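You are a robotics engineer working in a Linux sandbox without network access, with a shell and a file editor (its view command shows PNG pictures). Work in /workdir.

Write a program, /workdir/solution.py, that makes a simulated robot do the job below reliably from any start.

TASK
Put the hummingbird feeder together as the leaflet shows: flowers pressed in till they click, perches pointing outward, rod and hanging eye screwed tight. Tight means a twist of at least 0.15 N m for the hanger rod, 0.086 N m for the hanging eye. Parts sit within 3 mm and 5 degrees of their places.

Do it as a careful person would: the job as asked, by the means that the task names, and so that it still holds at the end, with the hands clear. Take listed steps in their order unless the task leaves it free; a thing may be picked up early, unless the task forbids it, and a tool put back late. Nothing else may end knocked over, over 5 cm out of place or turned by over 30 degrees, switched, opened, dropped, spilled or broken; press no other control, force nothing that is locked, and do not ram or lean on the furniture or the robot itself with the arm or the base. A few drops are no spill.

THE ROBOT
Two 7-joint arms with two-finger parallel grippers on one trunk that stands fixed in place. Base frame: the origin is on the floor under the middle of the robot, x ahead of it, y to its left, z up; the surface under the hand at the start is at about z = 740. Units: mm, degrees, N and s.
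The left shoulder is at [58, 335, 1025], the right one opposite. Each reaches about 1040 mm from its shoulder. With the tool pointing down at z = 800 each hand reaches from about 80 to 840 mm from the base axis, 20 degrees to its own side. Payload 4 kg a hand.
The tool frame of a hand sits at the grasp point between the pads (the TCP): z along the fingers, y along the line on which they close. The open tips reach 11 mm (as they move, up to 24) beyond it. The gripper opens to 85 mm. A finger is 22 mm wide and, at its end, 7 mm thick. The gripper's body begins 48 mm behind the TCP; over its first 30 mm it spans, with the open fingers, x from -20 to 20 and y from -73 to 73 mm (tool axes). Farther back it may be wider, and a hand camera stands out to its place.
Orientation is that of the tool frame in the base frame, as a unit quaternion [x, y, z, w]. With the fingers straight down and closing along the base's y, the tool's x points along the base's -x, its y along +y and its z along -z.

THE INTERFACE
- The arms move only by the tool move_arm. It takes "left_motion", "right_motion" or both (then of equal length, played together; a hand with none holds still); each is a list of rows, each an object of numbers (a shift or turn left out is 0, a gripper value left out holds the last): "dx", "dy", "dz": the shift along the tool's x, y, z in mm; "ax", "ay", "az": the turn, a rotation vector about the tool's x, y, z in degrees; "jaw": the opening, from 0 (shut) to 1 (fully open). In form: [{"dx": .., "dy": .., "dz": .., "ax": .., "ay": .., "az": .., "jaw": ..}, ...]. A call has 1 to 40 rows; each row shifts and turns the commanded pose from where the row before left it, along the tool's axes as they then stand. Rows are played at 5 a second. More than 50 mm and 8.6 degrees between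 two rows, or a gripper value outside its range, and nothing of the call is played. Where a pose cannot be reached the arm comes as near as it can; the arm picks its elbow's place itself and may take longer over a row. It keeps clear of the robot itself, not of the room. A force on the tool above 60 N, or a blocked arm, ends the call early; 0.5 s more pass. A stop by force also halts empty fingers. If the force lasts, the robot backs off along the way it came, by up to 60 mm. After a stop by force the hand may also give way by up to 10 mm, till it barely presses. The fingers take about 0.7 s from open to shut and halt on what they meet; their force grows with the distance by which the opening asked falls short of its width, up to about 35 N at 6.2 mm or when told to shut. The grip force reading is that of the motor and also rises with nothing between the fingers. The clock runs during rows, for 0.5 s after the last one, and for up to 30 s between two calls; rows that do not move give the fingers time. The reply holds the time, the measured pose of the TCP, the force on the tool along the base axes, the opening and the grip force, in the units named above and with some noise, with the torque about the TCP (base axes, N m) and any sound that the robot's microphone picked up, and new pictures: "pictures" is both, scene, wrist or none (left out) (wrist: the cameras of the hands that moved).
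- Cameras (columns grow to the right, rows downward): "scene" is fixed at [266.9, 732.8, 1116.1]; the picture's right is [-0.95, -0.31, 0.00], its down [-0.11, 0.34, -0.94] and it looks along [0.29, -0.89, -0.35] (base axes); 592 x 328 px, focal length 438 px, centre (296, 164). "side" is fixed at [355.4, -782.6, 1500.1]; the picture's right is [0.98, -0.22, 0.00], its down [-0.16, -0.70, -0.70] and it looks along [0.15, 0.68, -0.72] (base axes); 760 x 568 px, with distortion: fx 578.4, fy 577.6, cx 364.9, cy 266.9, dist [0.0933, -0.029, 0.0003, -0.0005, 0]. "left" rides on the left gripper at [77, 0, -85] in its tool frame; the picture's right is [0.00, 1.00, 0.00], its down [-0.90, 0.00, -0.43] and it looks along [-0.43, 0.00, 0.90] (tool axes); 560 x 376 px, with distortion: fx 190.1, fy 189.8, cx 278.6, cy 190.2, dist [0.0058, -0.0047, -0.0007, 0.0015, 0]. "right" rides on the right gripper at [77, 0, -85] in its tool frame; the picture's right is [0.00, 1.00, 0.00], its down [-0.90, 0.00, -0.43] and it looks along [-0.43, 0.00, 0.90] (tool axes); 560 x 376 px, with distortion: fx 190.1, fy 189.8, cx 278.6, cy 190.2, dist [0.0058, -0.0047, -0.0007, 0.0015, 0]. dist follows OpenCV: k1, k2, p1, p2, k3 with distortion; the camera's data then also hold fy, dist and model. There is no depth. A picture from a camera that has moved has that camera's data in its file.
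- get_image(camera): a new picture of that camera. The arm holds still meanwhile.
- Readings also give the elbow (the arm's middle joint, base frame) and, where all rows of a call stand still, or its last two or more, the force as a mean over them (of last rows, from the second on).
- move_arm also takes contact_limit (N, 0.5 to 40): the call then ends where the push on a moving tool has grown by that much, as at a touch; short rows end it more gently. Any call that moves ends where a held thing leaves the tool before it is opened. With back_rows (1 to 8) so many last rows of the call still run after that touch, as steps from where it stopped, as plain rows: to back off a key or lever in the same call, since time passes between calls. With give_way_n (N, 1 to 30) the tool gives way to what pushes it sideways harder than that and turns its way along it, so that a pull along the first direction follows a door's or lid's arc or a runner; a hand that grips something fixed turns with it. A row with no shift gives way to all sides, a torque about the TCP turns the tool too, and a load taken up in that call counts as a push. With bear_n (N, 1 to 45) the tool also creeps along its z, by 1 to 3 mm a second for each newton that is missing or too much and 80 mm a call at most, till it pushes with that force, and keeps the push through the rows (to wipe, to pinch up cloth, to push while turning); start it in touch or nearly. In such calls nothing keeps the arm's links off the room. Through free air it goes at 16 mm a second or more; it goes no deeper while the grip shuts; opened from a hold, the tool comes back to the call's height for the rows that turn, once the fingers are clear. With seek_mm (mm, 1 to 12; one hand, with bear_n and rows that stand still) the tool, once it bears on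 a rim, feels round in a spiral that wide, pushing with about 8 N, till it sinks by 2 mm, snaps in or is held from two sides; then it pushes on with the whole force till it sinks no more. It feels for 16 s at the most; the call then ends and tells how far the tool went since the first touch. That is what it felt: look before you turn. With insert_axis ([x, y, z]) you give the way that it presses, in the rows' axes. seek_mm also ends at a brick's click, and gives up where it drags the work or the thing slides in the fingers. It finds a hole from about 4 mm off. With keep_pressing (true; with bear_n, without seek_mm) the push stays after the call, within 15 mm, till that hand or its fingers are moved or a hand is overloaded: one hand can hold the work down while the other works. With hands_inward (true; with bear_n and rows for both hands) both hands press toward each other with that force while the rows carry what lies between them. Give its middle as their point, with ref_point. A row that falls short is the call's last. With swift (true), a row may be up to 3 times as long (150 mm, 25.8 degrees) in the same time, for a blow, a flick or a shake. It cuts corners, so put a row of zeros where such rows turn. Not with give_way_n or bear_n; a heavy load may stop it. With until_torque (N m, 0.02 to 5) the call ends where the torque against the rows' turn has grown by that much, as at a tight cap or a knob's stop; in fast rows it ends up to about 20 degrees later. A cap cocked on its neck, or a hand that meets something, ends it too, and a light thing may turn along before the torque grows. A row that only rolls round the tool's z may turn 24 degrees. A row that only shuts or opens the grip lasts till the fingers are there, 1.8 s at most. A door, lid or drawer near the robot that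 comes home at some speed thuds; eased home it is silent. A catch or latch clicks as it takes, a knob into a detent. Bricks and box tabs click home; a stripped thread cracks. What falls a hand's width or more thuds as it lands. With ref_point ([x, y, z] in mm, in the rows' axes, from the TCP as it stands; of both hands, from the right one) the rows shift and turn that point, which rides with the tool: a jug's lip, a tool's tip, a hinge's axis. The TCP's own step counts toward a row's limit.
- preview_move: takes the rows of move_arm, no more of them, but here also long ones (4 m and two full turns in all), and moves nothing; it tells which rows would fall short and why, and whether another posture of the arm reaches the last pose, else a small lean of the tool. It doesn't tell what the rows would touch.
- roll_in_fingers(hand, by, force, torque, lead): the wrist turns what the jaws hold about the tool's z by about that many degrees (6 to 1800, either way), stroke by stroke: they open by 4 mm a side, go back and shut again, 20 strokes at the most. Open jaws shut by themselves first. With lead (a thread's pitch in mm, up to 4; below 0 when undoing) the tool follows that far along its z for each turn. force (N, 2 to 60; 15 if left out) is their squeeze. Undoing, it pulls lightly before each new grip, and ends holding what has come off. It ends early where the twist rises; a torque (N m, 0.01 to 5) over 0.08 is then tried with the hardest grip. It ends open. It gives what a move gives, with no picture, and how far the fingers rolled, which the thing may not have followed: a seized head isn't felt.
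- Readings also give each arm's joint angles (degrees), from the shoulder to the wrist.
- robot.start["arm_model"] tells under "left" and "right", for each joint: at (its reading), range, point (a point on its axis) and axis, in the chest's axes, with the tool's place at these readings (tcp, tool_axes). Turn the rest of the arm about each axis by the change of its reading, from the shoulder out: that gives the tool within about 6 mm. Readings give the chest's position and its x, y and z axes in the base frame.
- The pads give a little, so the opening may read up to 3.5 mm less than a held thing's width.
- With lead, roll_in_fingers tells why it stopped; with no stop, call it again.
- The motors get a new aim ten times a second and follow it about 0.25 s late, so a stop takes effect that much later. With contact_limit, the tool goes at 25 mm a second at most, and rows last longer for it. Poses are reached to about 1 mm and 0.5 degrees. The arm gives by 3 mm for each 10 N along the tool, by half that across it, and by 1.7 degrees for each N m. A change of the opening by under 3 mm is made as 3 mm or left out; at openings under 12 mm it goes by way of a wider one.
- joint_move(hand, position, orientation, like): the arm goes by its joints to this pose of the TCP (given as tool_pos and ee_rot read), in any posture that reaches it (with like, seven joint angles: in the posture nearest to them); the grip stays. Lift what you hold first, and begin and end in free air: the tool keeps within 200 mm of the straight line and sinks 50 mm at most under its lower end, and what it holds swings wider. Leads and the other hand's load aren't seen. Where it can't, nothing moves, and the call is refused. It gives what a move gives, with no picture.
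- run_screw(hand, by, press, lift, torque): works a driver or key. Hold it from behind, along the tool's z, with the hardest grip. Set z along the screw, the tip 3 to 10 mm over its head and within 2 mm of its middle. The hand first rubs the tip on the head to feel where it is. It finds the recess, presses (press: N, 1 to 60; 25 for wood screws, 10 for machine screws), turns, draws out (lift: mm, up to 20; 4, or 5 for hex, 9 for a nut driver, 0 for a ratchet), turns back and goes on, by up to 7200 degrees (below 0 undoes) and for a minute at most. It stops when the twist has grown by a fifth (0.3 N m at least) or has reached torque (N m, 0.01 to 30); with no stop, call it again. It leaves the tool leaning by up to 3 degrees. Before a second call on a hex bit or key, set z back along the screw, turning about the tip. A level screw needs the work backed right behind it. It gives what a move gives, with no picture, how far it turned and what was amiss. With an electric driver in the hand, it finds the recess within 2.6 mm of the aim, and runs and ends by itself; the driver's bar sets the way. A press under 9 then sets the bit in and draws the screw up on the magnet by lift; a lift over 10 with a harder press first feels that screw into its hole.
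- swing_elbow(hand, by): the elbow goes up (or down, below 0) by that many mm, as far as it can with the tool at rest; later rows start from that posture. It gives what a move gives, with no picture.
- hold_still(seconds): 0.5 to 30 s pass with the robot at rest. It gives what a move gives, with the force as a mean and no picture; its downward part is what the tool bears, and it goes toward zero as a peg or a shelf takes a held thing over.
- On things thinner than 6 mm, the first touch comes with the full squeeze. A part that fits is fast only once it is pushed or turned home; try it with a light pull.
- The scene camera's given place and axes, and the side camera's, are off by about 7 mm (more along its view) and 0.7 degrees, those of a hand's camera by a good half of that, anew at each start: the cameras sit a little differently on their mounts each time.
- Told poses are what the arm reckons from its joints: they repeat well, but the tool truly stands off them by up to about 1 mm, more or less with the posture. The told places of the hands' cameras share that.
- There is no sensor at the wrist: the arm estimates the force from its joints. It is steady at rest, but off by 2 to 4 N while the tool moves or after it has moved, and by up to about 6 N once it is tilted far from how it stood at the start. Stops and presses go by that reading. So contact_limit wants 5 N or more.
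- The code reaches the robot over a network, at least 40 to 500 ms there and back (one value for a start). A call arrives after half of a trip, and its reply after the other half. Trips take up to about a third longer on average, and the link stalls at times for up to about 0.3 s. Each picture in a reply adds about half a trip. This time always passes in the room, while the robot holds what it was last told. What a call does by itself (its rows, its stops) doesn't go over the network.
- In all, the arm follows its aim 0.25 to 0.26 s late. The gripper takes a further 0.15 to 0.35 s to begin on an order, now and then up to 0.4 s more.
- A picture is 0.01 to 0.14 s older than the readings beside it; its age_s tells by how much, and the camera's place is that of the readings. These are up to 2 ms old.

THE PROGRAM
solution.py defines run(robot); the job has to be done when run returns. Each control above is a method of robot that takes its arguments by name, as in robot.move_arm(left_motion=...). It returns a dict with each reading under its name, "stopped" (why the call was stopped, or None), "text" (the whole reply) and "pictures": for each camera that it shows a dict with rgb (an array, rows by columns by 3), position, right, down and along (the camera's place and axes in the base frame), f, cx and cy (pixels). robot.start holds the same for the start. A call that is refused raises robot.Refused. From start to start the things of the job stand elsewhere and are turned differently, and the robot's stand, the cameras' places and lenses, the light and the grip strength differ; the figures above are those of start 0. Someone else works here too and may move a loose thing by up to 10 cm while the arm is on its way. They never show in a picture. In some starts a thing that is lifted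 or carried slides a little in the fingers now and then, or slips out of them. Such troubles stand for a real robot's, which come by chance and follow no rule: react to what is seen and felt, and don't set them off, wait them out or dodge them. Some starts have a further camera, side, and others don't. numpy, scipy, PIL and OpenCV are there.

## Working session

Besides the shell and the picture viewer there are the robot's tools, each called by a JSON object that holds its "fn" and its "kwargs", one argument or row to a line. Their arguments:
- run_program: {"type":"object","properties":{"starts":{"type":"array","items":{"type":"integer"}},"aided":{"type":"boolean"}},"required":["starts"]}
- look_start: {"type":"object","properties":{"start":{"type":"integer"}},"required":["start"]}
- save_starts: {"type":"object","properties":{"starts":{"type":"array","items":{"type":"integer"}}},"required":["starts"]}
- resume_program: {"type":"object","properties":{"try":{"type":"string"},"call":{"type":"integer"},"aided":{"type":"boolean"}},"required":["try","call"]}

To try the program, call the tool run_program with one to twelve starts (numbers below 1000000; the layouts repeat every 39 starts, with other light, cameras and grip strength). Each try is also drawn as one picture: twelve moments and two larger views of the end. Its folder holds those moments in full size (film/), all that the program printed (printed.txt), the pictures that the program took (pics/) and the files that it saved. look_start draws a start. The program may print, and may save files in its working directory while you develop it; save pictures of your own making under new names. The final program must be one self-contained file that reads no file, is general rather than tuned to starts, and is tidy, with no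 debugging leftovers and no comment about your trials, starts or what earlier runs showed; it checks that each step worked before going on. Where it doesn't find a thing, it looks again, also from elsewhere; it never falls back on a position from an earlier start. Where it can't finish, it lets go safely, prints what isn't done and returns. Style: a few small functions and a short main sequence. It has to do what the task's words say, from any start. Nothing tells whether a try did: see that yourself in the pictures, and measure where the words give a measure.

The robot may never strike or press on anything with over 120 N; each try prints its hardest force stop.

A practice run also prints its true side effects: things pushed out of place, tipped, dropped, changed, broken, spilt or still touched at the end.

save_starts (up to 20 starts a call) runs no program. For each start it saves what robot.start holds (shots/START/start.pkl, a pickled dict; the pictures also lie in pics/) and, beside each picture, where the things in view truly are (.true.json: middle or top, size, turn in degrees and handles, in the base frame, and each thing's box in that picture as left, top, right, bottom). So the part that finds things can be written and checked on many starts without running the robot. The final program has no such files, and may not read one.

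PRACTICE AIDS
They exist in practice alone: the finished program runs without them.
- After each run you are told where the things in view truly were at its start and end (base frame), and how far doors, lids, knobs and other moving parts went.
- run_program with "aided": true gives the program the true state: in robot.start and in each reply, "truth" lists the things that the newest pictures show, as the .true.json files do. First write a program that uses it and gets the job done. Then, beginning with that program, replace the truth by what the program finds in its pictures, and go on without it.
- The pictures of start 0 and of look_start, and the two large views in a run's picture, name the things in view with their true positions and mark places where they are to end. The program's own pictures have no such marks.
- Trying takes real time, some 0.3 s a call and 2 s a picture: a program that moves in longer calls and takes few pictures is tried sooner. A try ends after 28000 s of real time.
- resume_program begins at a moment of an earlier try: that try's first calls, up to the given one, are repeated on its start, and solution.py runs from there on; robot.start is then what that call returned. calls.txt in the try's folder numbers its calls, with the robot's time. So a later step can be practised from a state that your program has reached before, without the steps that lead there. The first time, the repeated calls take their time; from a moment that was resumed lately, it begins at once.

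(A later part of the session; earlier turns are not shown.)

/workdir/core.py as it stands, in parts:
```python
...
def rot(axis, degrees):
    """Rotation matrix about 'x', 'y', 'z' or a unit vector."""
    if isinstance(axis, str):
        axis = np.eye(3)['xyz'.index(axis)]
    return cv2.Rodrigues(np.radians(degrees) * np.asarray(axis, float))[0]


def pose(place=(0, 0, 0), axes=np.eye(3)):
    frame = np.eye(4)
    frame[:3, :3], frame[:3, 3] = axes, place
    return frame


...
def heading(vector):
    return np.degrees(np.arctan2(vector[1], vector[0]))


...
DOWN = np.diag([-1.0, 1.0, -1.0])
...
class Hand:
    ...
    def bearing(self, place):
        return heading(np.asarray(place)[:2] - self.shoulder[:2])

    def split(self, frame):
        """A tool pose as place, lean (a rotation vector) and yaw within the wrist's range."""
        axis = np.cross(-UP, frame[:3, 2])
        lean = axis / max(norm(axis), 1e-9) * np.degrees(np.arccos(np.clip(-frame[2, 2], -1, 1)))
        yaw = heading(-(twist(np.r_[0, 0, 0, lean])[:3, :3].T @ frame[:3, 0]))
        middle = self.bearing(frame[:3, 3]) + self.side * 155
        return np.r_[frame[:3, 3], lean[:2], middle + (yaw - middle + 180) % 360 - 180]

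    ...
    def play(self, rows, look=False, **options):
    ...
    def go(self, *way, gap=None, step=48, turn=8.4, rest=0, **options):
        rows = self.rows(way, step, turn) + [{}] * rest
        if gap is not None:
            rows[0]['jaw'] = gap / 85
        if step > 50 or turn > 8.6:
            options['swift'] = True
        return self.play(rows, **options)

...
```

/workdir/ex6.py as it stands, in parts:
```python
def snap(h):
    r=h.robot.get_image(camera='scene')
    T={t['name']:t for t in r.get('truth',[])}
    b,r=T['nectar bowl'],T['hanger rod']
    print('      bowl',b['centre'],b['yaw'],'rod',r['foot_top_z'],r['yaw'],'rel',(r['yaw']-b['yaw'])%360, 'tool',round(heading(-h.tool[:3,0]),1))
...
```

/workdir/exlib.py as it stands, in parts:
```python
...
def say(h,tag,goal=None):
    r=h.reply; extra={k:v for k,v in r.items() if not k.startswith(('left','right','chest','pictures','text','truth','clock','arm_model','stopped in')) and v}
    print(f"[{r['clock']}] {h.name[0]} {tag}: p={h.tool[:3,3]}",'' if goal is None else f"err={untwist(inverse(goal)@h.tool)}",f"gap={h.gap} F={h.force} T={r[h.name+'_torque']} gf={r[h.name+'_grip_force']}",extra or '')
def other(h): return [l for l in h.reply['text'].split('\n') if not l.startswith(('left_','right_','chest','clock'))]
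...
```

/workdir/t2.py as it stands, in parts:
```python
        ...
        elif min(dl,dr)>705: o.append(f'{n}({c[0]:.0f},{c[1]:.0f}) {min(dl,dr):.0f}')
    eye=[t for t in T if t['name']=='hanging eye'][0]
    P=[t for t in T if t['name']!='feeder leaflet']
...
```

```bash
cd /workdir && cat runs/010_start16/printed.txt | sed "s/'nectar bowl'/B/; s/'hanger rod'/R/; s/'hanging eye'/E/; s/\.0,/,/g; s/\.0\]/]/g" | grep -v "joints allow" | cut -c1-260 | head -120
```

```text
[375.1] l back: p=[531.5 -51.1 929.1]  gap=32.0 F=[0.1 0.1 0.8] T=[-0.03, 0.11, -0.07] gf=0.1 
[377.7] l palm: p=[533.8 -47.3 886.7]  gap=32.0 F=[-0.1  1.2  1.6] T=[-0.11, 0.05, 0.04] gf=0.0 {'stopped': "stopped in row 1 (left hand): the force on the tool changed by as much as was asked; the commanded pose now lies on the row's line, as far along as the
[379.1] l shut: p=[533.3 -47.5 886.9]  gap=17.2 F=[-0.7  0.8  1.5] T=[-0.1, 0.27, -0.03] gf=28.0 
      [(B, [533, -48, 778], -114, 0, [740, 817]), (R, [533, -48, 871], 90, 0, [806, 935])] tool -70.3
[380.4] l run: p=[534.8 -46.9 886.6]  gap=17.2 F=[ 1.6 -0.1  0.4] T=[0.03, 0.15, 0.05] gf=27.6 {'stopped': 'stopped in row 1 (left hand): the torque grew by the amount asked; the commanded pose is now the measured one'}
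      [(B, [535, -47, 778], -110, 0, [740, 816]), (R, [535, -47, 870], 84, 0, [806, 935])] tool -79.8
[382.2] l tight: p=[533.9 -49.2 886.7]  gap=16.8 F=[0.  1.3 0.6] T=[-0.11, 0.27, -0.08] gf=27.7 {'stopped': 'stopped in row 5 (left hand): the torque grew by the amount asked; the commanded pose is now the measured one'}
      [(B, [534, -49, 778], -110, 0, [740, 817]), (R, [534, -49, 871], 60, 0, [806, 935])] tool -107.5
[383.4] l still: p=[534.1 -49.  886.7]  gap=16.8 F=[-0.7  0.9  0.9] T=[-0.18, 0.28, -0.06] gf=28.0 
[384.6] l open: p=[535.2 -48.2 886.9]  gap=35.2 F=[0.7 0.1 2.3] T=[0.02, 0.24, -0.01] gf=0.1 
[386] l up: p=[536.3 -47.5 971.9]  gap=35.2 F=[-0.8  0.8  0.8] T=[-0.06, 0.01, 0.07] gf=0.1 
cover [533.79 -47.33 769.  ] 82.01073536613877 0.902027027027027
[393.9] l look: p=[570.4 458.1 814.1] err=[-0.1  -1.4   0.9   0.24  0.08 -0.  ] gap=69.9 F=[2.2 0.9 0.9] T=[-0.1, 0.4, 0.01] gf=0.1 
 fit moat [568.68 419.67 740.  ] -0.8577592069204772 1.0
[395.2] l down: p=[570.4 419.6 770.2] err=[ 0.07 -1.72  0.25  0.16 -0.   -0.08] gap=69.9 F=[ 1.  -0.9  0.8] T=[0.22, 0.25, -0.01] gf=0.1 
[396.9] l shut: p=[570.3 419.6 770.2] err=[ 0.07 -1.62  0.25  0.16 -0.   -0.08] gap=52.8 F=[ 1.  -0.9  0.6] T=[0.24, 0.25, -0.01] gf=27.1 
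[398.1] l lift: p=[570.6 420.  784.6]  gap=52.8 F=[ 0.8  0.7 -1.1] T=[-0.1, 0.21, -0.06] gf=28.1 
 inhand [ 0.05  0.29 -0.87 -0.3  -0.36  0.14] 1.0
[403] l hover: p=[533.8 -47.4 982.1] err=[-0.   -0.09  1.1   0.16  0.16  0.13] gap=52.4 F=[ 1.  -1.   0.2] T=[0.26, 0.28, 0.06] gf=27.2 
 inhand [ 1.67  0.29 -0.73 -0.03  0.8  -0.13] 0.7063492063492064
 target [534.51 -47.54 769.  ] 81.8723059939204 0.8350515463917526
[404.4] l near: p=[534.6 -47.6 967.6] err=[-0.01 -0.17  0.6   0.16  0.16 -0.01] gap=52.4 F=[ 1.  -0.3  0.1] T=[0.03, 0.2, 0.06] gf=26.9 
[407.2] l descend: p=[534.4 -47.1 925.6] err=[-0.51  0.02  0.59  0.16  0.16 -0.01] gap=52.4 F=[0.2 1.8 0.4] T=[-0.05, 0.17, -0.01] gf=28.1 {'stopped': "stopped in row 1 (left hand): the force on the tool changed by as much as was asked; the commanded pose now 
[409] l press: p=[534.6 -47.1 925.6] err=[-0.51 -0.18  0.6   0.16  0.16 -0.01] gap=52.4 F=[-0.4  2.7  4. ] T=[-0.08, 0.23, -0.04] gf=27.7 
[410] l open: p=[535.2 -47.9 923.2]  gap=64.0 F=[1.1 0.9 1.2] T=[-0.12, 0.19, 0] gf=0.1 
[411.4] l up: p=[535.6 -48.7 991.7]  gap=64.0 F=[ 1.8  0.1 -0.2] T=[-0.02, 0.29, 0.04] gf=0.0 
    nectar bowl [534, -49, 778] -109.0 0
    feeder cover [533, -49, 783] 37.0 0
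    green perch [548, 52, 788] 82.0 0
    sealing washer [534, -49, 802] -99.0 0
    ant moat [534, -49, 911] 69.0 0
    feeder flower [540, -3, 792] -70.0 0
    hanger rod [534, -49, 870] 60.0 0
eye array([[  0.8 ,  -0.  ,  -0.6 , 713.18],
       [ -0.6 ,   0.  ,  -0.8 , -86.09],
       [  0.  ,   1.  ,   0.  , 752.  ],
       [  0.  ,   0.  ,   0.  ,   1.  ]]) 0.9824561403508771
[428.4] r over: p=[ 688.3 -120.7  786.7] err=[ 0.31  0.91 -0.88 -0.4  -0.06 -0.05] gap=44.5 F=[ 0.2 -0.4  0. ] T=[-0.01, -0.06, 0.24] gf=0.0 
[429.8] r down: p=[ 688.5 -120.5  766.6] err=[ 0.39  0.95 -0.6  -0.22 -0.13 -0.07] gap=44.5 F=[ 0.3  0.3 -0.2] T=[0.13, 0.08, 0.24] gf=0.0 
[431.2] r shut: p=[ 688.4 -120.6  766.4]  gap=27.2 F=[ 0.   0.5 -0.1] T=[0.08, 0.13, 0.24] gf=27.8 
[432.6] r lift: p=[ 688.8 -121.   826.5]  gap=27.2 F=[-0.8  0.5 -1.2] T=[0.01, -0.23, -0.05] gf=27.4 
      [(E, [701, -104, 812], -33, 91, [799, 824])] tool -126.9
array([[   0.58,    0.71,   -0.4 ,  411.  ],
       [   0.58,   -0.7 ,   -0.41, -270.35],
       [  -0.58,    0.  ,   -0.82,  782.34],
       [   0.  ,    0.  ,    0.  ,    1.  ]])
[436.8] r hover: p=[ 410.7 -270.2  791.1] err=[-0.52 -0.32 -0.56  0.01 -0.01  0.39] gap=27.2 F=[1.8 0.  1.4] T=[0.11, -0.02, 0.02] gf=28.1 
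      [(E, [400, -280, 770], -47, 4, [748, 793])] tool -135.4
[438.4] r set: p=[ 410.8 -270.7  782. ] err=[-0.12  0.1   0.5   0.14  0.02  0.46] gap=27.2 F=[1.8 0.6 2.1] T=[0.02, -0.06, 0.18] gf=28.0 {'stopped': "stopped in row 1 (right hand): the force on the tool changed by as much as was asked; the commanded pose now l
      [(E, [400, -280, 761], -47, 0, [740, 782])] tool -134.9
[445.8] r look: p=[ 428.9 -308.   827.1] err=[-0.23  0.64 -0.1  -0.02  0.26 -0.08] gap=20.0 F=[0.2 0.1 0.9] T=[0.16, -0.12, 0.28] gf=0.1 
 fit eye [ 399.11 -280.2   740.  ] -45.6919932897475 0.8301886792452831
[447.1] r down: p=[ 399.4 -280.1  781.6] err=[-0.14  0.28 -0.05 -0.02  0.26  0.03] gap=20.0 F=[0.2 1.3 1.7] T=[-0.1, -0.03, 0.1] gf=0.1 
[448.4] r shut: p=[ 399.3 -280.2  781.4] err=[-0.14  0.13  0.15 -0.02  0.26 -0.08] gap=4.4 F=[0.  1.3 1.8] T=[-0.1, 0, 0.07] gf=25.2 
[449.6] r lift: p=[ 399.3 -279.7  796.8]  gap=4.4 F=[ 0.9  0.2 -1.2] T=[0.07, 0.05, 0] gf=25.4 
 inhand [-1.8  -0.7   1.12  0.21 -1.26  0.15] 1.0
[454.3] r hover: p=[533.1 -47.1 995.3] err=[ 0.7   0.48 -0.7   0.16  0.24 -0.39] gap=4.4 F=[0.6 0.1 0.9] T=[-0.01, -0.04, 0.24] gf=25.1 
 inhand [-2.73 -0.22  1.15  0.02 -1.94  0.25] 0.9259259259259259
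 target [533.91 -49.06 769.  ] 81.70685606213944 0.7925170068027211
[455.6] r near: p=[533.7 -49.  979.9] err=[ 0.31  0.15 -0.3   0.07  0.1  -0.22] gap=4.4 F=[0.4 1.3 0.6] T=[-0.12, 0, 0.27] gf=24.5 
[457] r descend: p=[533.1 -48.9 970.3] err=[ 0.85  0.46 -2.7   0.09 -0.01 -0.22] gap=4.4 F=[0.3 0.2 1.8] T=[0.02, -0.08, 0.11] gf=24.8 {'stopped': "stopped in row 1 (right hand): the force on the tool changed by as much as was asked; the commanded pose now lie
[458.8] r press: p=[533.3 -48.9 970.2] err=[ 0.66  0.38 -2.6   0.09 -0.01 -0.22] gap=4.4 F=[ 0.2 -0.8  6.8] T=[0.02, 0.08, 0.13] gf=25.1 
      [(B, [534, -49, 778], -109, 0, [740, 816]), (E, [533, -49, 950], 21, 0, [929, 971])] tool 21.2
[468.9] r run: p=[533.9 -48.9 969.1]  gap=4.4 F=[-0.2 -1.1  6.4] T=[-0.15, 0.25, -0.04] gf=25.1 
      [(B, [534, -48, 778], -109, 0, [740, 817]), (E, [534, -49, 949], 69, 0, [928, 971])] tool 69.3
[476.5] r back: p=[533.6 -48.6 964.4]  gap=36.0 F=[0.9 1.1 0.4] T=[-0.11, 0.13, 0.16] gf=0.1 
[477.9] r shut: p=[533.7 -48.6 967.6]  gap=4.4 F=[0.8 0.3 4.2] T=[-0.07, 0.09, -0.01] gf=25.4 
[480.2] r run: p=[534.  -48.2 967.5]  gap=4.4 F=[ 0.9  0.2 -0.7] T=[-0.02, 0.17, 0.16] gf=25.1 {'stopped': 'stopped in row 3 (right hand): the torque grew by the amount asked; the commanded pose is now the measured one'}
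      [(B, [534, -48, 778], -110, 0, [740, 816]), (E, [534, -48, 949], -33, 0, [928, 970])] tool -33.2
[483.1] r back: p=[534.4 -48.8 967.5]  gap=36.0 F=[0.8 0.2 1.7] T=[-0.01, 0.22, 0.02] gf=0.1 
[484.5] r shut: p=[534.4 -48.3 967.5]  gap=4.4 F=[1.2 0.3 1.8] T=[-0.05, 0.04, -0.07] gf=25.2 
[485.4] r run: p=[534.4 -48.3 967.5]  gap=4.4 F=[1.1 1.3 1.1] T=[-0.09, 0.25, 0.1] gf=24.9 {'stopped': 'stopped in row 1 (right hand): the torque grew by the amount asked; the commanded pose is now the measured one'}
      [(B, [534, -48, 778], -109, 0, [740, 816]), (E, [533, -48, 949], 12, 0, [928, 970])] tool 11.8
[487] r back: p=[534.4 -48.3 967.5]  gap=36.0 F=[0.9 1.4 0.4] T=[-0.05, 0.27, 0.07] gf=0.0 
[488.8] r shut: p=[534.4 -48.3 967.5]  gap=4.4 F=[0.9 1.3 0.6] T=[-0.05, 0.28, 0.09] gf=24.6 
[498.7] r run: p=[534.5 -47.7 966.3]  gap=4.4 F=[-0.4  0.9  8. ] T=[-0.21, 0.04, 0.04] gf=25.0 
      [(B, [534, -48, 778], -110, 0, [740, 816]), (E, [534, -48, 948], 60, 0, [927, 969])] tool 59.7
[506.2] r back: p=[534.6 -48.4 961.3]  gap=36.0 F=[2.2 1.3 1.1] T=[-0.11, 0.32, 0.08] gf=0.0 
[507.6] r shut: p=[534.9 -47.8 966.4]  gap=4.4 F=[1.5 0.3 7.9] T=[-0.03, 0.21, -0.03] gf=25.3 
[509.9] r run: p=[534.7 -48.1 966.2]  gap=4.4 F=[1.5 0.4 1.6] T=[0.02, 0.18, 0.02] gf=25.2 {'stopped': 'stopped in row 3 (right hand): the torque grew by the amount asked; the commanded pose is now the measured one'}
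      [(B, [534, -48, 778], -110, 0, [740, 816]), (E, [534, -47, 948], -44, 0, [927, 969])] tool -44.2
[511.3] r tight 15: p=[534.9 -47.9 966.2]  gap=4.4 F=[-1.  -1.8 14.4] T=[-0.02, 0.19, 0.05] gf=25.1 
      [(B, [534, -47, 778], -110, 0, [740, 816]), (R, [534, -47, 870], 59, 0, [806, 935]), (E, [534, -47, 948], -52, 0, [927, 969])] tool -52.3
[512.7] r tight 15: p=[535.  -47.9 966.1]  gap=4.4 F=[-2.1 -2.2 14.7] T=[-0.02, 0.1, 0.15] gf=25.5 
      [(B, [534, -47, 778], -110, 0, [740, 816]), (R, [535, -47, 870], 59, 0, [806, 935]), (E, [534, -47, 948], -60, 0, [927, 969])] tool -60.2
[514.1] r tight 15: p=[535.  -47.8 966.1]  gap=4.4 F=[-1.6 -1.8 14.9] T=[-0.15, 0.28, 0.19] gf=24.9 
      [(B, [535, -47, 778], -110, 0, [740, 816]), (R, [535, -47, 870], 59, 0, [806, 935]), (E, [535, -47, 948], -68, 0, [927, 969])] tool -68.2
[515.4] r tight 25: p=[534.9 -47.5 965.6]  gap=4.4 F=[-1.6 -3.2 23.6] T=[-0.15, 0.52, 0] gf=25.0 
      [(B, [535, -47, 778], -110, 0, [740, 816]), (R, [535, -47, 870], 59, 0, [806, 935]), (E, [535, -46, 948], -76, 0, [927, 969])] tool -76.4
[516.8] r tight 25: p=[534.6 -47.3 965.5]  gap=4.4 F=[-0.7 -3.1 25.4] T=[0.17, 0.31, 0.18] gf=25.2 
      [(B, [535, -47, 778], -110, 0, [740, 816]), (R, [535, -47, 870], 59, 0, [806, 935]), (E, [535, -46, 948], -84, 0, [926, 969])] tool -84.2
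[518.2] r tight 25: p=[534.6 -47.1 965.5]  gap=4.4 F=[-0.9 -3.2 25.4] T=[-0.05, 0.31, 0.25] gf=25.0 
      [(B, [535, -47, 778], -110, 0, [740, 816]), (R, [535, -47, 870], 59, 0, [806, 935]), (E, [535, -46, 948], -92, 0, [926, 969])] tool -92.4
[519.7] r tight 40: p=[534.8 -47.  965.2]  gap=4.4 F=[-4.1 -4.8 39.3] T=[-0.02, 0.55, 0.11] gf=24.8 
      [(B, [535, -47, 778], -110, 0, [740, 816]), (R, [535, -47, 870], 59, 0, [806, 935]), (E, [535, -46, 948], -100, 0, [926, 969])] tool -100.3
[521.1] r tight 40: p=[535.2 -47.1 964.9]  gap=4.4 F=[-4.6 -4.8 38.2] T=[0.1, 0.28, 0.12] gf=24.8 
      [(B, [535, -47, 778], -110, 0, [740, 816]), (R, [535, -46, 870], 59, 0, [806, 935]), (E, [536, -46, 948], -108, 0, [926, 969])] tool -108.1
[522.4] r tight 40: p=[535.6 -47.1 964.8]  gap=4.4 F=[-5.1 -5.7 39.9] T=[0.23, 0.36, 0.03] gf=25.9 
      [(B, [535, -46, 778], -110, 0, [740, 816]), (R, [536, -46, 870], 59, 0, [806, 935]), (E, [536, -46, 948], -116, 0, [926, 969])] tool -116.2
```

View /workdir/runs/010_start16/film.png

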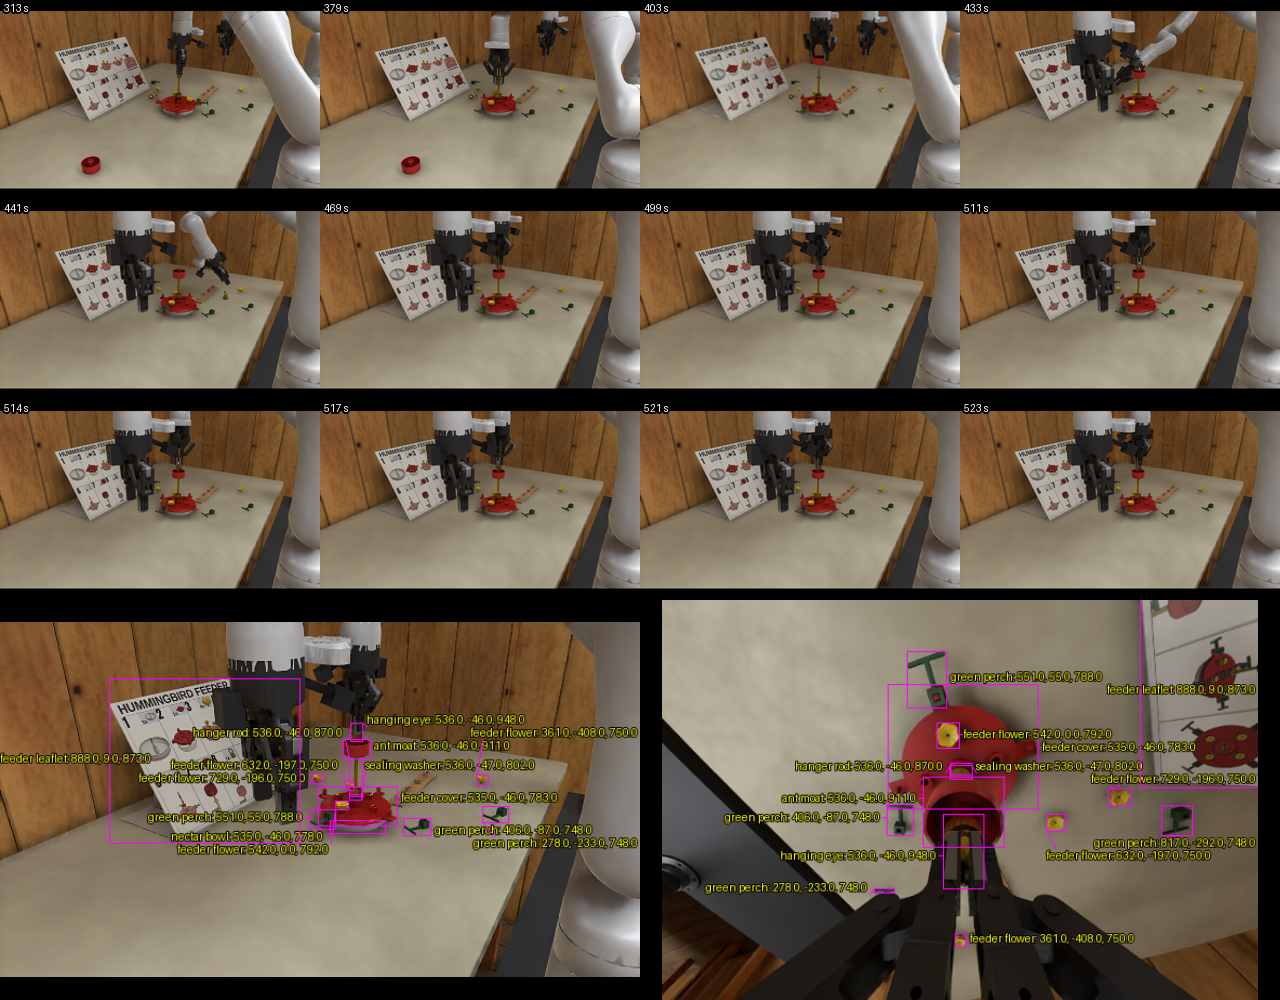

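```bash
cd /workdir && tail -5 runs/010_start16/calls.txt && cat > ex8.py <<'E'
def snap(h,*names):
    r=h.robot.get_image(camera='scene')
    T={t['name']:t for t in r.get('truth',[])}
    print('     ',[(n[-4:],T[n]['centre'],T[n]['yaw'],T[n]['foot_top_z'][0]) for n in T if any(k in n for k in names)], 'tool',round(heading(-h.tool[:3,0]),1))
def run(robot):
    R=Hand(robot,'right'); say(R,'start'); print(other(R))
    def back():
        R.play([{'dz':-2}]); say(R,'lift')
        n=int((R.bearing(R.aim[:3,3])+5-R.split(R.aim)[5])/24)
        R.play([{'jaw':14/85}]+[{'az':-24}]*n+[{'jaw':0}]); say(R,'back'); print(other(R))
    R.play([{}]*3,bear_n=3); back()
    for press,n,deg in((8,10,10),(8,10,10),(15,10,6),(15,0,0),(15,10,6),(25,10,6),(40,10,6)):
        if not n: R.play([{}]*3,bear_n=3); back(); continue
        tz=[]
        for k in range(n):
            R.play([{'az':deg}],bear_n=press); tz.append(R.reply['right_torque'][2])
            if R.reply.get('heard') or R.reply['stopped']: say(R,'!!')
        say(R,f'press {press}'); print('   ',tz,round(np.mean(tz),3)); snap(R,'eye','rod','bowl')
    R.play([{}]*3,bear_n=3); R.play([{'dz':-2},{'jaw':.4},{'dz':-40},{},{}],look=True); snap(R,'eye','rod','bowl')
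    tz=[]
    for k in range(10): R.play([{'az':6}]); tz.append(R.reply['right_torque'][2])
    print('free',tz,np.mean(tz))
E
cat core.py exlib.py ex8.py > solution.py; python3 -m py_compile solution.py
```

```text
211 519.8 s get_image
212 521.1 s move_arm
213 521.2 s get_image
214 522.4 s move_arm
215 522.5 s get_image
```

{"fn": "resume_program", "kwargs": {
  "try": "010_start16",
  "call": 214,
  "aided": true
}}

```text
start 16: the program ran to its end; ended at 606 s after 85 calls; force stops 0; side effects: none; picture: runs/011_start16/film.png
truly, at the start (base frame, mm): nectar bowl middle [535.0, 10.0, 778.0], turned 89.0 degrees; feeder cover middle [516.0, 220.0, 754.0], turned -125.0 degrees; green perch middle [406.0, -87.0, 748.0], turned 60.0 degrees; green perch middle [817.0, -292.0, 748.0], turned -97.0 degrees; green perch middle [278.0, -233.0, 748.0], turned 68.0 degrees; green perch middle [575.0, -189.0, 748.0], turned 86.0 degrees; sealing washer middle [675.0, 93.0, 744.0], turned 92.0 degrees; ant moat middle [569.0, 418.0, 755.0], turned 63.0 degrees; feeder flower middle [729.0, -196.0, 750.0], turned 146.0 degrees; feeder flower middle [632.0, -197.0, 750.0], turned -145.0 degrees; feeder flower middle [361.0, -408.0, 750.0], turned 51.0 degrees; feeder flower middle [595.0, -330.0, 750.0], turned 130.0 degrees; hanger rod middle [760.0, 343.0, 804.0], turned -78.0 degrees; hanging eye middle [699.0, -104.0, 752.0], turned -36.0 degrees; feeder leaflet middle [888.0, 9.0, 873.0], turned -91.0 degrees
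truly, at the end (base frame, mm): nectar bowl middle [536.0, -47.0, 778.0], turned -109.0 degrees; feeder cover middle [535.0, -47.0, 783.0], turned 37.0 degrees; green perch middle [406.0, -87.0, 748.0], turned 60.0 degrees; green perch middle [817.0, -292.0, 748.0], turned -97.0 degrees; green perch middle [278.0, -233.0, 748.0], turned 68.0 degrees; green perch middle [550.0, 54.0, 788.0], turned 82.0 degrees; sealing washer middle [536.0, -47.0, 802.0], turned -99.0 degrees; ant moat middle [535.0, -47.0, 911.0], turned 65.0 degrees; feeder flower middle [729.0, -196.0, 750.0], turned 146.0 degrees; feeder flower middle [632.0, -197.0, 750.0], turned -145.0 degrees; feeder flower middle [361.0, -408.0, 750.0], turned 51.0 degrees; feeder flower middle [542.0, -1.0, 792.0], turned -70.0 degrees; hanger rod middle [536.0, -47.0, 870.0], turned 60.0 degrees; hanging eye middle [536.0, -47.0, 948.0], turned -156.0 degrees; feeder leaflet middle [888.0, 9.0, 873.0], turned -91.0 degrees
tool's z of: [360.0, -50.0]"]
[542.9] r press 8: p=[534.1 -47.9 965.6]  gap=4.4 F=[2.3 2.5 7.7] T=[0.07, 0.19, 0.07] gf=24.7 
    [0.0, 0.01, 0.05, -0.02, 0.07, 0.11, 0.14, 0.06, 0.06, 0.07] 0.055
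      [('bowl', [535.0, -48.0, 778.0], -110.0, 740.0), (' rod', [535.0, -48.0, 870.0], 59.0, 806.0), (' eye', [534.0, -48.0, 948.0], -80.0, 927.0)] tool -80.0
[551.9] r press 8: p=[535.  -48.5 965.3]  gap=4.4 F=[1.8 2.1 7. ] T=[0.02, 0.11, 0.04] gf=25.1 
    [0.08, 0.03, 0.17, 0.07, 0.08, -0.02, 0.07, 0.1, 0.1, 0.04] 0.072
      [('bowl', [535.0, -48.0, 778.0], -110.0, 740.0), (' rod', [535.0, -48.0, 870.0], 59.0, 806.0), (' eye', [535.0, -48.0, 948.0], -180.0, 926.0)] tool -179.9
[560.4] r press 15: p=[534.9 -48.7 964.9]  gap=4.4 F=[ 1.   0.7 15. ] T=[-0.01, 0.17, 0.02] gf=25.5 
    [0.13, 0.07, 0.15, 0.22, 0.07, 0.11, 0.09, 0.09, 0.1, 0.02] 0.105
      [('bowl', [535.0, -48.0, 778.0], -110.0, 740.0), (' rod', [535.0, -48.0, 870.0], 59.0, 806.0), (' eye', [535.0, -49.0, 947.0], 120.0, 926.0)] tool 120.1
[562.6] r lift: p=[534.9 -48.8 965. ]  gap=4.4 F=[ 1.9  1.7 -1.2] T=[-0.06, 0.04, 0.02] gf=25.5 
[569.0] r back: p=[534.4 -48.1 966.3]  gap=4.4 F=[1.4 1.9 1.5] T=[0.12, 0.1, 0.06] gf=25.3 
["right joints allow a turn about the tool's z of: [360.0, -40.0]"]
[577.3] r press 15: p=[534.4 -48.3 965.9]  gap=4.4 F=[-0.1  1.  14.8] T=[0.04, 0.1, 0.12] gf=25.3 
    [0.03, 0.12, 0.19, 0.04, 0.16, 0.04, 0.13, 0.17, 0.18, 0.12] 0.118
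      [('bowl', [534.0, -48.0, 778.0], -109.0, 740.0), (' rod', [534.0, -48.0, 870.0], 60.0, 806.0), (' eye', [534.0, -48.0, 948.0], -36.0, 927.0)] tool -36.0
[585.6] r press 25: p=[534.6 -47.9 965.2]  gap=4.4 F=[-1.2 -1.6 24.5] T=[-0.09, 0.29, 0.09] gf=25.2 
    [-0.04, 0.02, 0.05, 0.09, 0.11, -0.02, 0.08, 0.17, -0.01, 0.09] 0.054
      [('bowl', [535.0, -48.0, 778.0], -109.0, 740.0), (' rod', [535.0, -48.0, 870.0], 60.0, 806.0), (' eye', [535.0, -47.0, 948.0], -96.0, 926.0)] tool -96.0
[593.9] r press 40: p=[535.2 -47.3 964.8]  gap=4.4 F=[-3.4 -2.3 38.6] T=[-0.16, 0.2, 0.03] gf=25.4 
    [0.05, 0.13, 0.09, 0.16, 0.12, -0.09, 0.1, 0.04, 0.12, 0.03] 0.075
      [('bowl', [536.0, -47.0, 778.0], -109.0, 740.0), (' rod', [536.0, -47.0, 870.0], 60.0, 806.0), (' eye', [536.0, -47.0, 948.0], -156.0, 926.0)] tool -156.2
      [('bowl', [536.0, -47.0, 778.0], -109.0, 740.0), (' rod', [536.0, -47.0, 870.0], 60.0, 806.0), (' eye', [536.0, -47.0, 948.0], -156.0, 926.0)] tool -156.1
free [0.24, -0.02, 0.16, 0.13, 0.02, 0.03, 0.15, 0.08, 0.18, -0.06] 0.091
```

```bash
cd /workdir && sed -i "s#{'jaw':14/85}#{'jaw':38/85}#; s#((8,10,10),(8,10,10),(15,10,6),(15,0,0),(15,10,6),(25,10,6),(40,10,6))#((8,10,10),(8,10,10),(8,10,10),(15,0,0),(8,10,6),(15,10,6),(25,10,6),(40,10,6))#" ex8.py && cat core.py exlib.py ex8.py > solution.py; python3 -m py_compile solution.py
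```

```text
(no output)
```

{"fn": "resume_program", "kwargs": {
  "try": "010_start16",
  "call": 214,
  "aided": true
}}

```text
start 16: the program ran to its end; ended at 616 s after 96 calls; force stops 0; side effects: none; picture: runs/012_start16/film.png
truly, at the start (base frame, mm): nectar bowl middle [535.0, 10.0, 778.0], turned 89.0 degrees; feeder cover middle [516.0, 220.0, 754.0], turned -125.0 degrees; green perch middle [406.0, -87.0, 748.0], turned 60.0 degrees; green perch middle [817.0, -292.0, 748.0], turned -97.0 degrees; green perch middle [278.0, -233.0, 748.0], turned 68.0 degrees; green perch middle [575.0, -189.0, 748.0], turned 86.0 degrees; sealing washer middle [675.0, 93.0, 744.0], turned 92.0 degrees; ant moat middle [569.0, 418.0, 755.0], turned 63.0 degrees; feeder flower middle [729.0, -196.0, 750.0], turned 146.0 degrees; feeder flower middle [632.0, -197.0, 750.0], turned -145.0 degrees; feeder flower middle [361.0, -408.0, 750.0], turned 51.0 degrees; feeder flower middle [595.0, -330.0, 750.0], turned 130.0 degrees; hanger rod middle [760.0, 343.0, 804.0], turned -78.0 degrees; hanging eye middle [699.0, -104.0, 752.0], turned -36.0 degrees; feeder leaflet middle [888.0, 9.0, 873.0], turned -91.0 degrees
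truly, at the end (base frame, mm): nectar bowl middle [530.0, -54.0, 778.0], turned 16.0 degrees; feeder cover middle [531.0, -54.0, 783.0], turned 162.0 degrees; green perch middle [406.0, -87.0, 748.0], turned 60.0 degrees; green perch middle [817.0, -292.0, 748.0], turned -97.0 degrees; green perch middle [278.0, -233.0, 748.0], turned 68.0 degrees; green perch middle [440.0, -103.0, 788.0], turned -149.0 degrees; sealing washer middle [530.0, -54.0, 802.0], turned 26.0 degrees; ant moat middle [531.0, -54.0, 911.0], turned 171.0 degrees; feeder flower middle [729.0, -196.0, 750.0], turned 146.0 degrees; feeder flower middle [632.0, -197.0, 750.0], turned -145.0 degrees; feeder flower middle [361.0, -408.0, 750.0], turned 51.0 degrees; feeder flower middle [489.0, -76.0, 792.0], turned 55.0 degrees; hanger rod middle [530.0, -54.0, 870.0], turned 170.0 degrees; hanging eye middle [530.0, -55.0, 947.0], turned 74.0 degrees; feeder leaflet middle [888.0, 9.0, 873.0], turned -91.0 degrees
057
      [('bowl', [534.0, -49.0, 778.0], -113.0, 740.0), (' rod', [534.0, -49.0, 870.0], 56.0, 806.0), (' eye', [534.0, -49.0, 947.0], 1.0, 926.0)] tool -179.9
[560.8] r press 8: p=[535.3 -48.8 964.6]  gap=4.4 F=[-0.6 -0.1  8. ] T=[0.06, 0.21, 0.36] gf=25.5 
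    [0.3, 0.22, 0.32, 0.35, 0.17, 0.3, 0.22, 0.2, 0.32, 0.36] 0.276
      [('bowl', [535.0, -48.0, 778.0], 168.0, 740.0), (' rod', [535.0, -48.0, 870.0], -25.0, 806.0), (' eye', [535.0, -47.0, 947.0], -99.0, 926.0)] tool 80.2
[563.1] r lift: p=[534.2 -49.  965.1]  gap=4.4 F=[ 1.5  0.6 -1.4] T=[-0.04, 0.02, 0.07] gf=25.1 
[570.5] r back: p=[534.8 -48.6 966.2]  gap=4.4 F=[1.9 1.2 2.9] T=[-0.09, 0.05, 0.17] gf=25.0 
["right joints allow a turn about the tool's z of: [360.0, -30.0]"]
[578.7] r press 8: p=[534.  -47.3 964.8]  gap=4.4 F=[2.3 2.4 8.2] T=[-0.24, 0.01, 0.13] gf=24.8 
    [0.1, 0.04, 0.16, 0.12, 0.14, 0.06, 0.08, 0.19, 0.1, 0.13] 0.112
      [('bowl', [537.0, -48.0, 778.0], 58.0, 740.0), (' rod', [537.0, -48.0, 870.0], -134.0, 806.0), (' eye', [537.0, -49.0, 947.0], 153.0, 926.0)] tool -27.7
[587.0] r press 15: p=[534.5 -47.3 964.7]  gap=5.2 F=[ 0.5  1.8 15.1] T=[-0.1, 0.07, 0.38] gf=26.1 
    [0.39, 0.31, 0.41, 0.48, 0.38, 0.46, 0.41, 0.42, 0.41, 0.38] 0.405
      [('bowl', [535.0, -50.0, 778.0], 29.0, 740.0), (' rod', [535.0, -50.0, 870.0], -173.0, 806.0), (' eye', [535.0, -51.0, 947.0], 96.0, 926.0)] tool -87.1
[595.7] r press 25: p=[538.  -49.7 962.2]  gap=17.2 F=[ 4.2 -1.7 24.2] T=[-0.45, 0.03, 0.46] gf=28.9 
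    [0.54, 0.52, 0.47, 0.57, 0.65, 0.61, 0.49, 0.36, 0.47, 0.46] 0.514
      [('bowl', [534.0, -55.0, 778.0], 20.0, 740.0), (' rod', [533.0, -55.0, 870.0], 174.0, 806.0), (' eye', [533.0, -55.0, 947.0], 78.0, 926.0)] tool -147.5
[603.3] r !!: p=[544.3 -53.9 963.7]  gap=0.0 F=[ 2.3 -0.2  1.2] T=[0.06, 0.2, 0.08] gf=22.2 {'stopped': 'stopped in row 1 (right hand): the held thing left the tool; the commanded pose is now the measured one'}
[604.1] r press 40: p=[545.5 -54.6 963.3]  gap=0.0 F=[ 3.  -2.1 10.2] T=[-0.17, 0.19, 0.12] gf=22.1 
    [0.45, 0.34, 0.46, 0.5, 0.33, 0.25, 0.27, 0.19, 0.08, 0.12] 0.299
      [('bowl', [530.0, -53.0, 779.0], 17.0, 739.0), (' rod', [529.0, -51.0, 872.0], 171.0, 807.0), (' eye', [527.0, -49.0, 948.0], 74.0, 927.0)] tool 151.8
      [('bowl', [530.0, -54.0, 778.0], 16.0, 740.0), (' rod', [530.0, -54.0, 870.0], 170.0, 806.0), (' eye', [530.0, -55.0, 947.0], 74.0, 926.0)] tool 151.9
free [-0.04, 0.16, 0.21, 0.07, 0.02, -0.07, 0.06, 0.1, 0.26, 0.02] 0.079
```

```bash
cd /workdir; cat runs/012_start16/printed.txt | cut -c1-250
```

```text
[526.5] r start: p=[535.  -47.5 964.9]  gap=4.4 F=[-3.  -2.9 37.2] T=[-0.2, 0.31, 0.04] gf=25.3 
["right joints allow a turn about the tool's z of: [190.0, -240.0]"]
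[528.5] r lift: p=[534.8 -47.5 965.1]  gap=4.4 F=[2.4 3.3 3.4] T=[-0.21, 0.21, 0.06] gf=25.5 
[534.2] r back: p=[534.1 -48.3 965.8]  gap=4.4 F=[-0.7  0.4  2.8] T=[0.27, -0.03, -0.07] gf=25.8 
["right joints allow a turn about the tool's z of: [360.0, -50.0]"]
[542.8] r press 8: p=[534.7 -47.5 965.5]  gap=4.4 F=[1.9 3.1 8.4] T=[-0.16, 0.31, 0.18] gf=25.8 
    [0.0, 0.04, 0.04, -0.03, 0.04, 0.07, 0.17, 0.01, 0.09, 0.18] 0.061
      [('bowl', [536.0, -48.0, 778.0], -110.0, 740.0), (' rod', [536.0, -49.0, 871.0], 59.0, 806.0), (' eye', [536.0, -49.0, 947.0], 100.0, 926.0)] tool -79.9
[551.6] r press 8: p=[535.3 -48.9 965.1]  gap=4.4 F=[1.  0.3 8.9] T=[0.07, 0.32, 0.18] gf=24.8 
    [0.07, 0.03, 0.05, -0.04, 0.1, 0.11, -0.16, 0.05, 0.18, 0.18] 0.057
      [('bowl', [534.0, -49.0, 778.0], -113.0, 740.0), (' rod', [534.0, -49.0, 870.0], 56.0, 806.0), (' eye', [534.0, -49.0, 947.0], 1.0, 926.0)] tool -179.9
[560.8] r press 8: p=[535.3 -48.8 964.6]  gap=4.4 F=[-0.6 -0.1  8. ] T=[0.06, 0.21, 0.36] gf=25.5 
    [0.3, 0.22, 0.32, 0.35, 0.17, 0.3, 0.22, 0.2, 0.32, 0.36] 0.276
      [('bowl', [535.0, -48.0, 778.0], 168.0, 740.0), (' rod', [535.0, -48.0, 870.0], -25.0, 806.0), (' eye', [535.0, -47.0, 947.0], -99.0, 926.0)] tool 80.2
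[563.1] r lift: p=[534.2 -49.  965.1]  gap=4.4 F=[ 1.5  0.6 -1.4] T=[-0.04, 0.02, 0.07] gf=25.1 
[570.5] r back: p=[534.8 -48.6 966.2]  gap=4.4 F=[1.9 1.2 2.9] T=[-0.09, 0.05, 0.17] gf=25.0 
["right joints allow a turn about the tool's z of: [360.0, -30.0]"]
[578.7] r press 8: p=[534.  -47.3 964.8]  gap=4.4 F=[2.3 2.4 8.2] T=[-0.24, 0.01, 0.13] gf=24.8 
    [0.1, 0.04, 0.16, 0.12, 0.14, 0.06, 0.08, 0.19, 0.1, 0.13] 0.112
      [('bowl', [537.0, -48.0, 778.0], 58.0, 740.0), (' rod', [537.0, -48.0, 870.0], -134.0, 806.0), (' eye', [537.0, -49.0, 947.0], 153.0, 926.0)] tool -27.7
[587.0] r press 15: p=[534.5 -47.3 964.7]  gap=5.2 F=[ 0.5  1.8 15.1] T=[-0.1, 0.07, 0.38] gf=26.1 
    [0.39, 0.31, 0.41, 0.48, 0.38, 0.46, 0.41, 0.42, 0.41, 0.38] 0.405
      [('bowl', [535.0, -50.0, 778.0], 29.0, 740.0), (' rod', [535.0, -50.0, 870.0], -173.0, 806.0), (' eye', [535.0, -51.0, 947.0], 96.0, 926.0)] tool -87.1
[595.7] r press 25: p=[538.  -49.7 962.2]  gap=17.2 F=[ 4.2 -1.7 24.2] T=[-0.45, 0.03, 0.46] gf=28.9 
    [0.54, 0.52, 0.47, 0.57, 0.65, 0.61, 0.49, 0.36, 0.47, 0.46] 0.514
      [('bowl', [534.0, -55.0, 778.0], 20.0, 740.0), (' rod', [533.0, -55.0, 870.0], 174.0, 806.0), (' eye', [533.0, -55.0, 947.0], 78.0, 926.0)] tool -147.5
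[603.3] r !!: p=[544.3 -53.9 963.7]  gap=0.0 F=[ 2.3 -0.2  1.2] T=[0.06, 0.2, 0.08] gf=22.2 {'stopped': 'stopped in row 1 (right hand): the held thing left the tool; the commanded pose is now the measured one'}
[604.1] r press 40: p=[545.5 -54.6 963.3]  gap=0.0 F=[ 3.  -2.1 10.2] T=[-0.17, 0.19, 0.12] gf=22.1 
    [0.45, 0.34, 0.46, 0.5, 0.33, 0.25, 0.27, 0.19, 0.08, 0.12] 0.299
      [('bowl', [530.0, -53.0, 779.0], 17.0, 739.0), (' rod', [529.0, -51.0, 872.0], 171.0, 807.0), (' eye', [527.0, -49.0, 948.0], 74.0, 927.0)] tool 151.8
      [('bowl', [530.0, -54.0, 778.0], 16.0, 740.0), (' rod', [530.0, -54.0, 870.0], 170.0, 806.0), (' eye', [530.0, -55.0, 947.0], 74.0, 926.0)] tool 151.9
free [-0.04, 0.16, 0.21, 0.07, 0.02, -0.07, 0.06, 0.1, 0.26, 0.02] 0.079
```

```bash
cd /workdir && cat > ex9.py <<'E'
import pickle
def stance(h,place,turn,lean=0):
    b=h.bearing(place)
    return pose(place,rot('z',b)@rot('y',-lean)@rot('z',h.side*turn)@DOWN)
def run(robot):
    H=[Hand(robot,'left'),Hand(robot,'right')]
    out=[]
    def shot(h,g,**kw):
        h.go(g,rest=2,look=True,step=70,turn=20); say(h,'view',g); print(h.reply[h.name+'_joint angles'])
        out.append((h.name,h.reply['pictures'][h.name],h.gap,h.reply.get('truth')))
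    for h in H: out.append((h.name,robot.start['pictures'][h.name],h.gap,robot.start.get('truth')))
    for h in H:
        shot(h,stance(h,(690,400*h.side,930),15,10))
        shot(h,stance(h,(380,480*h.side,990),15))
    for h in H:
        for t in (15,110,205,300): shot(h,stance(h,(520,120*h.side,920),t))
        if h is H[0]: h.go(stance(h,(380,480*h.side,990),200),step=70,turn=20)
    pickle.dump(out,open('survey.pkl','wb'))
E
cat core.py exlib.py ex9.py > solution.py; python3 -m py_compile solution.py
```

```text
(no output)
```

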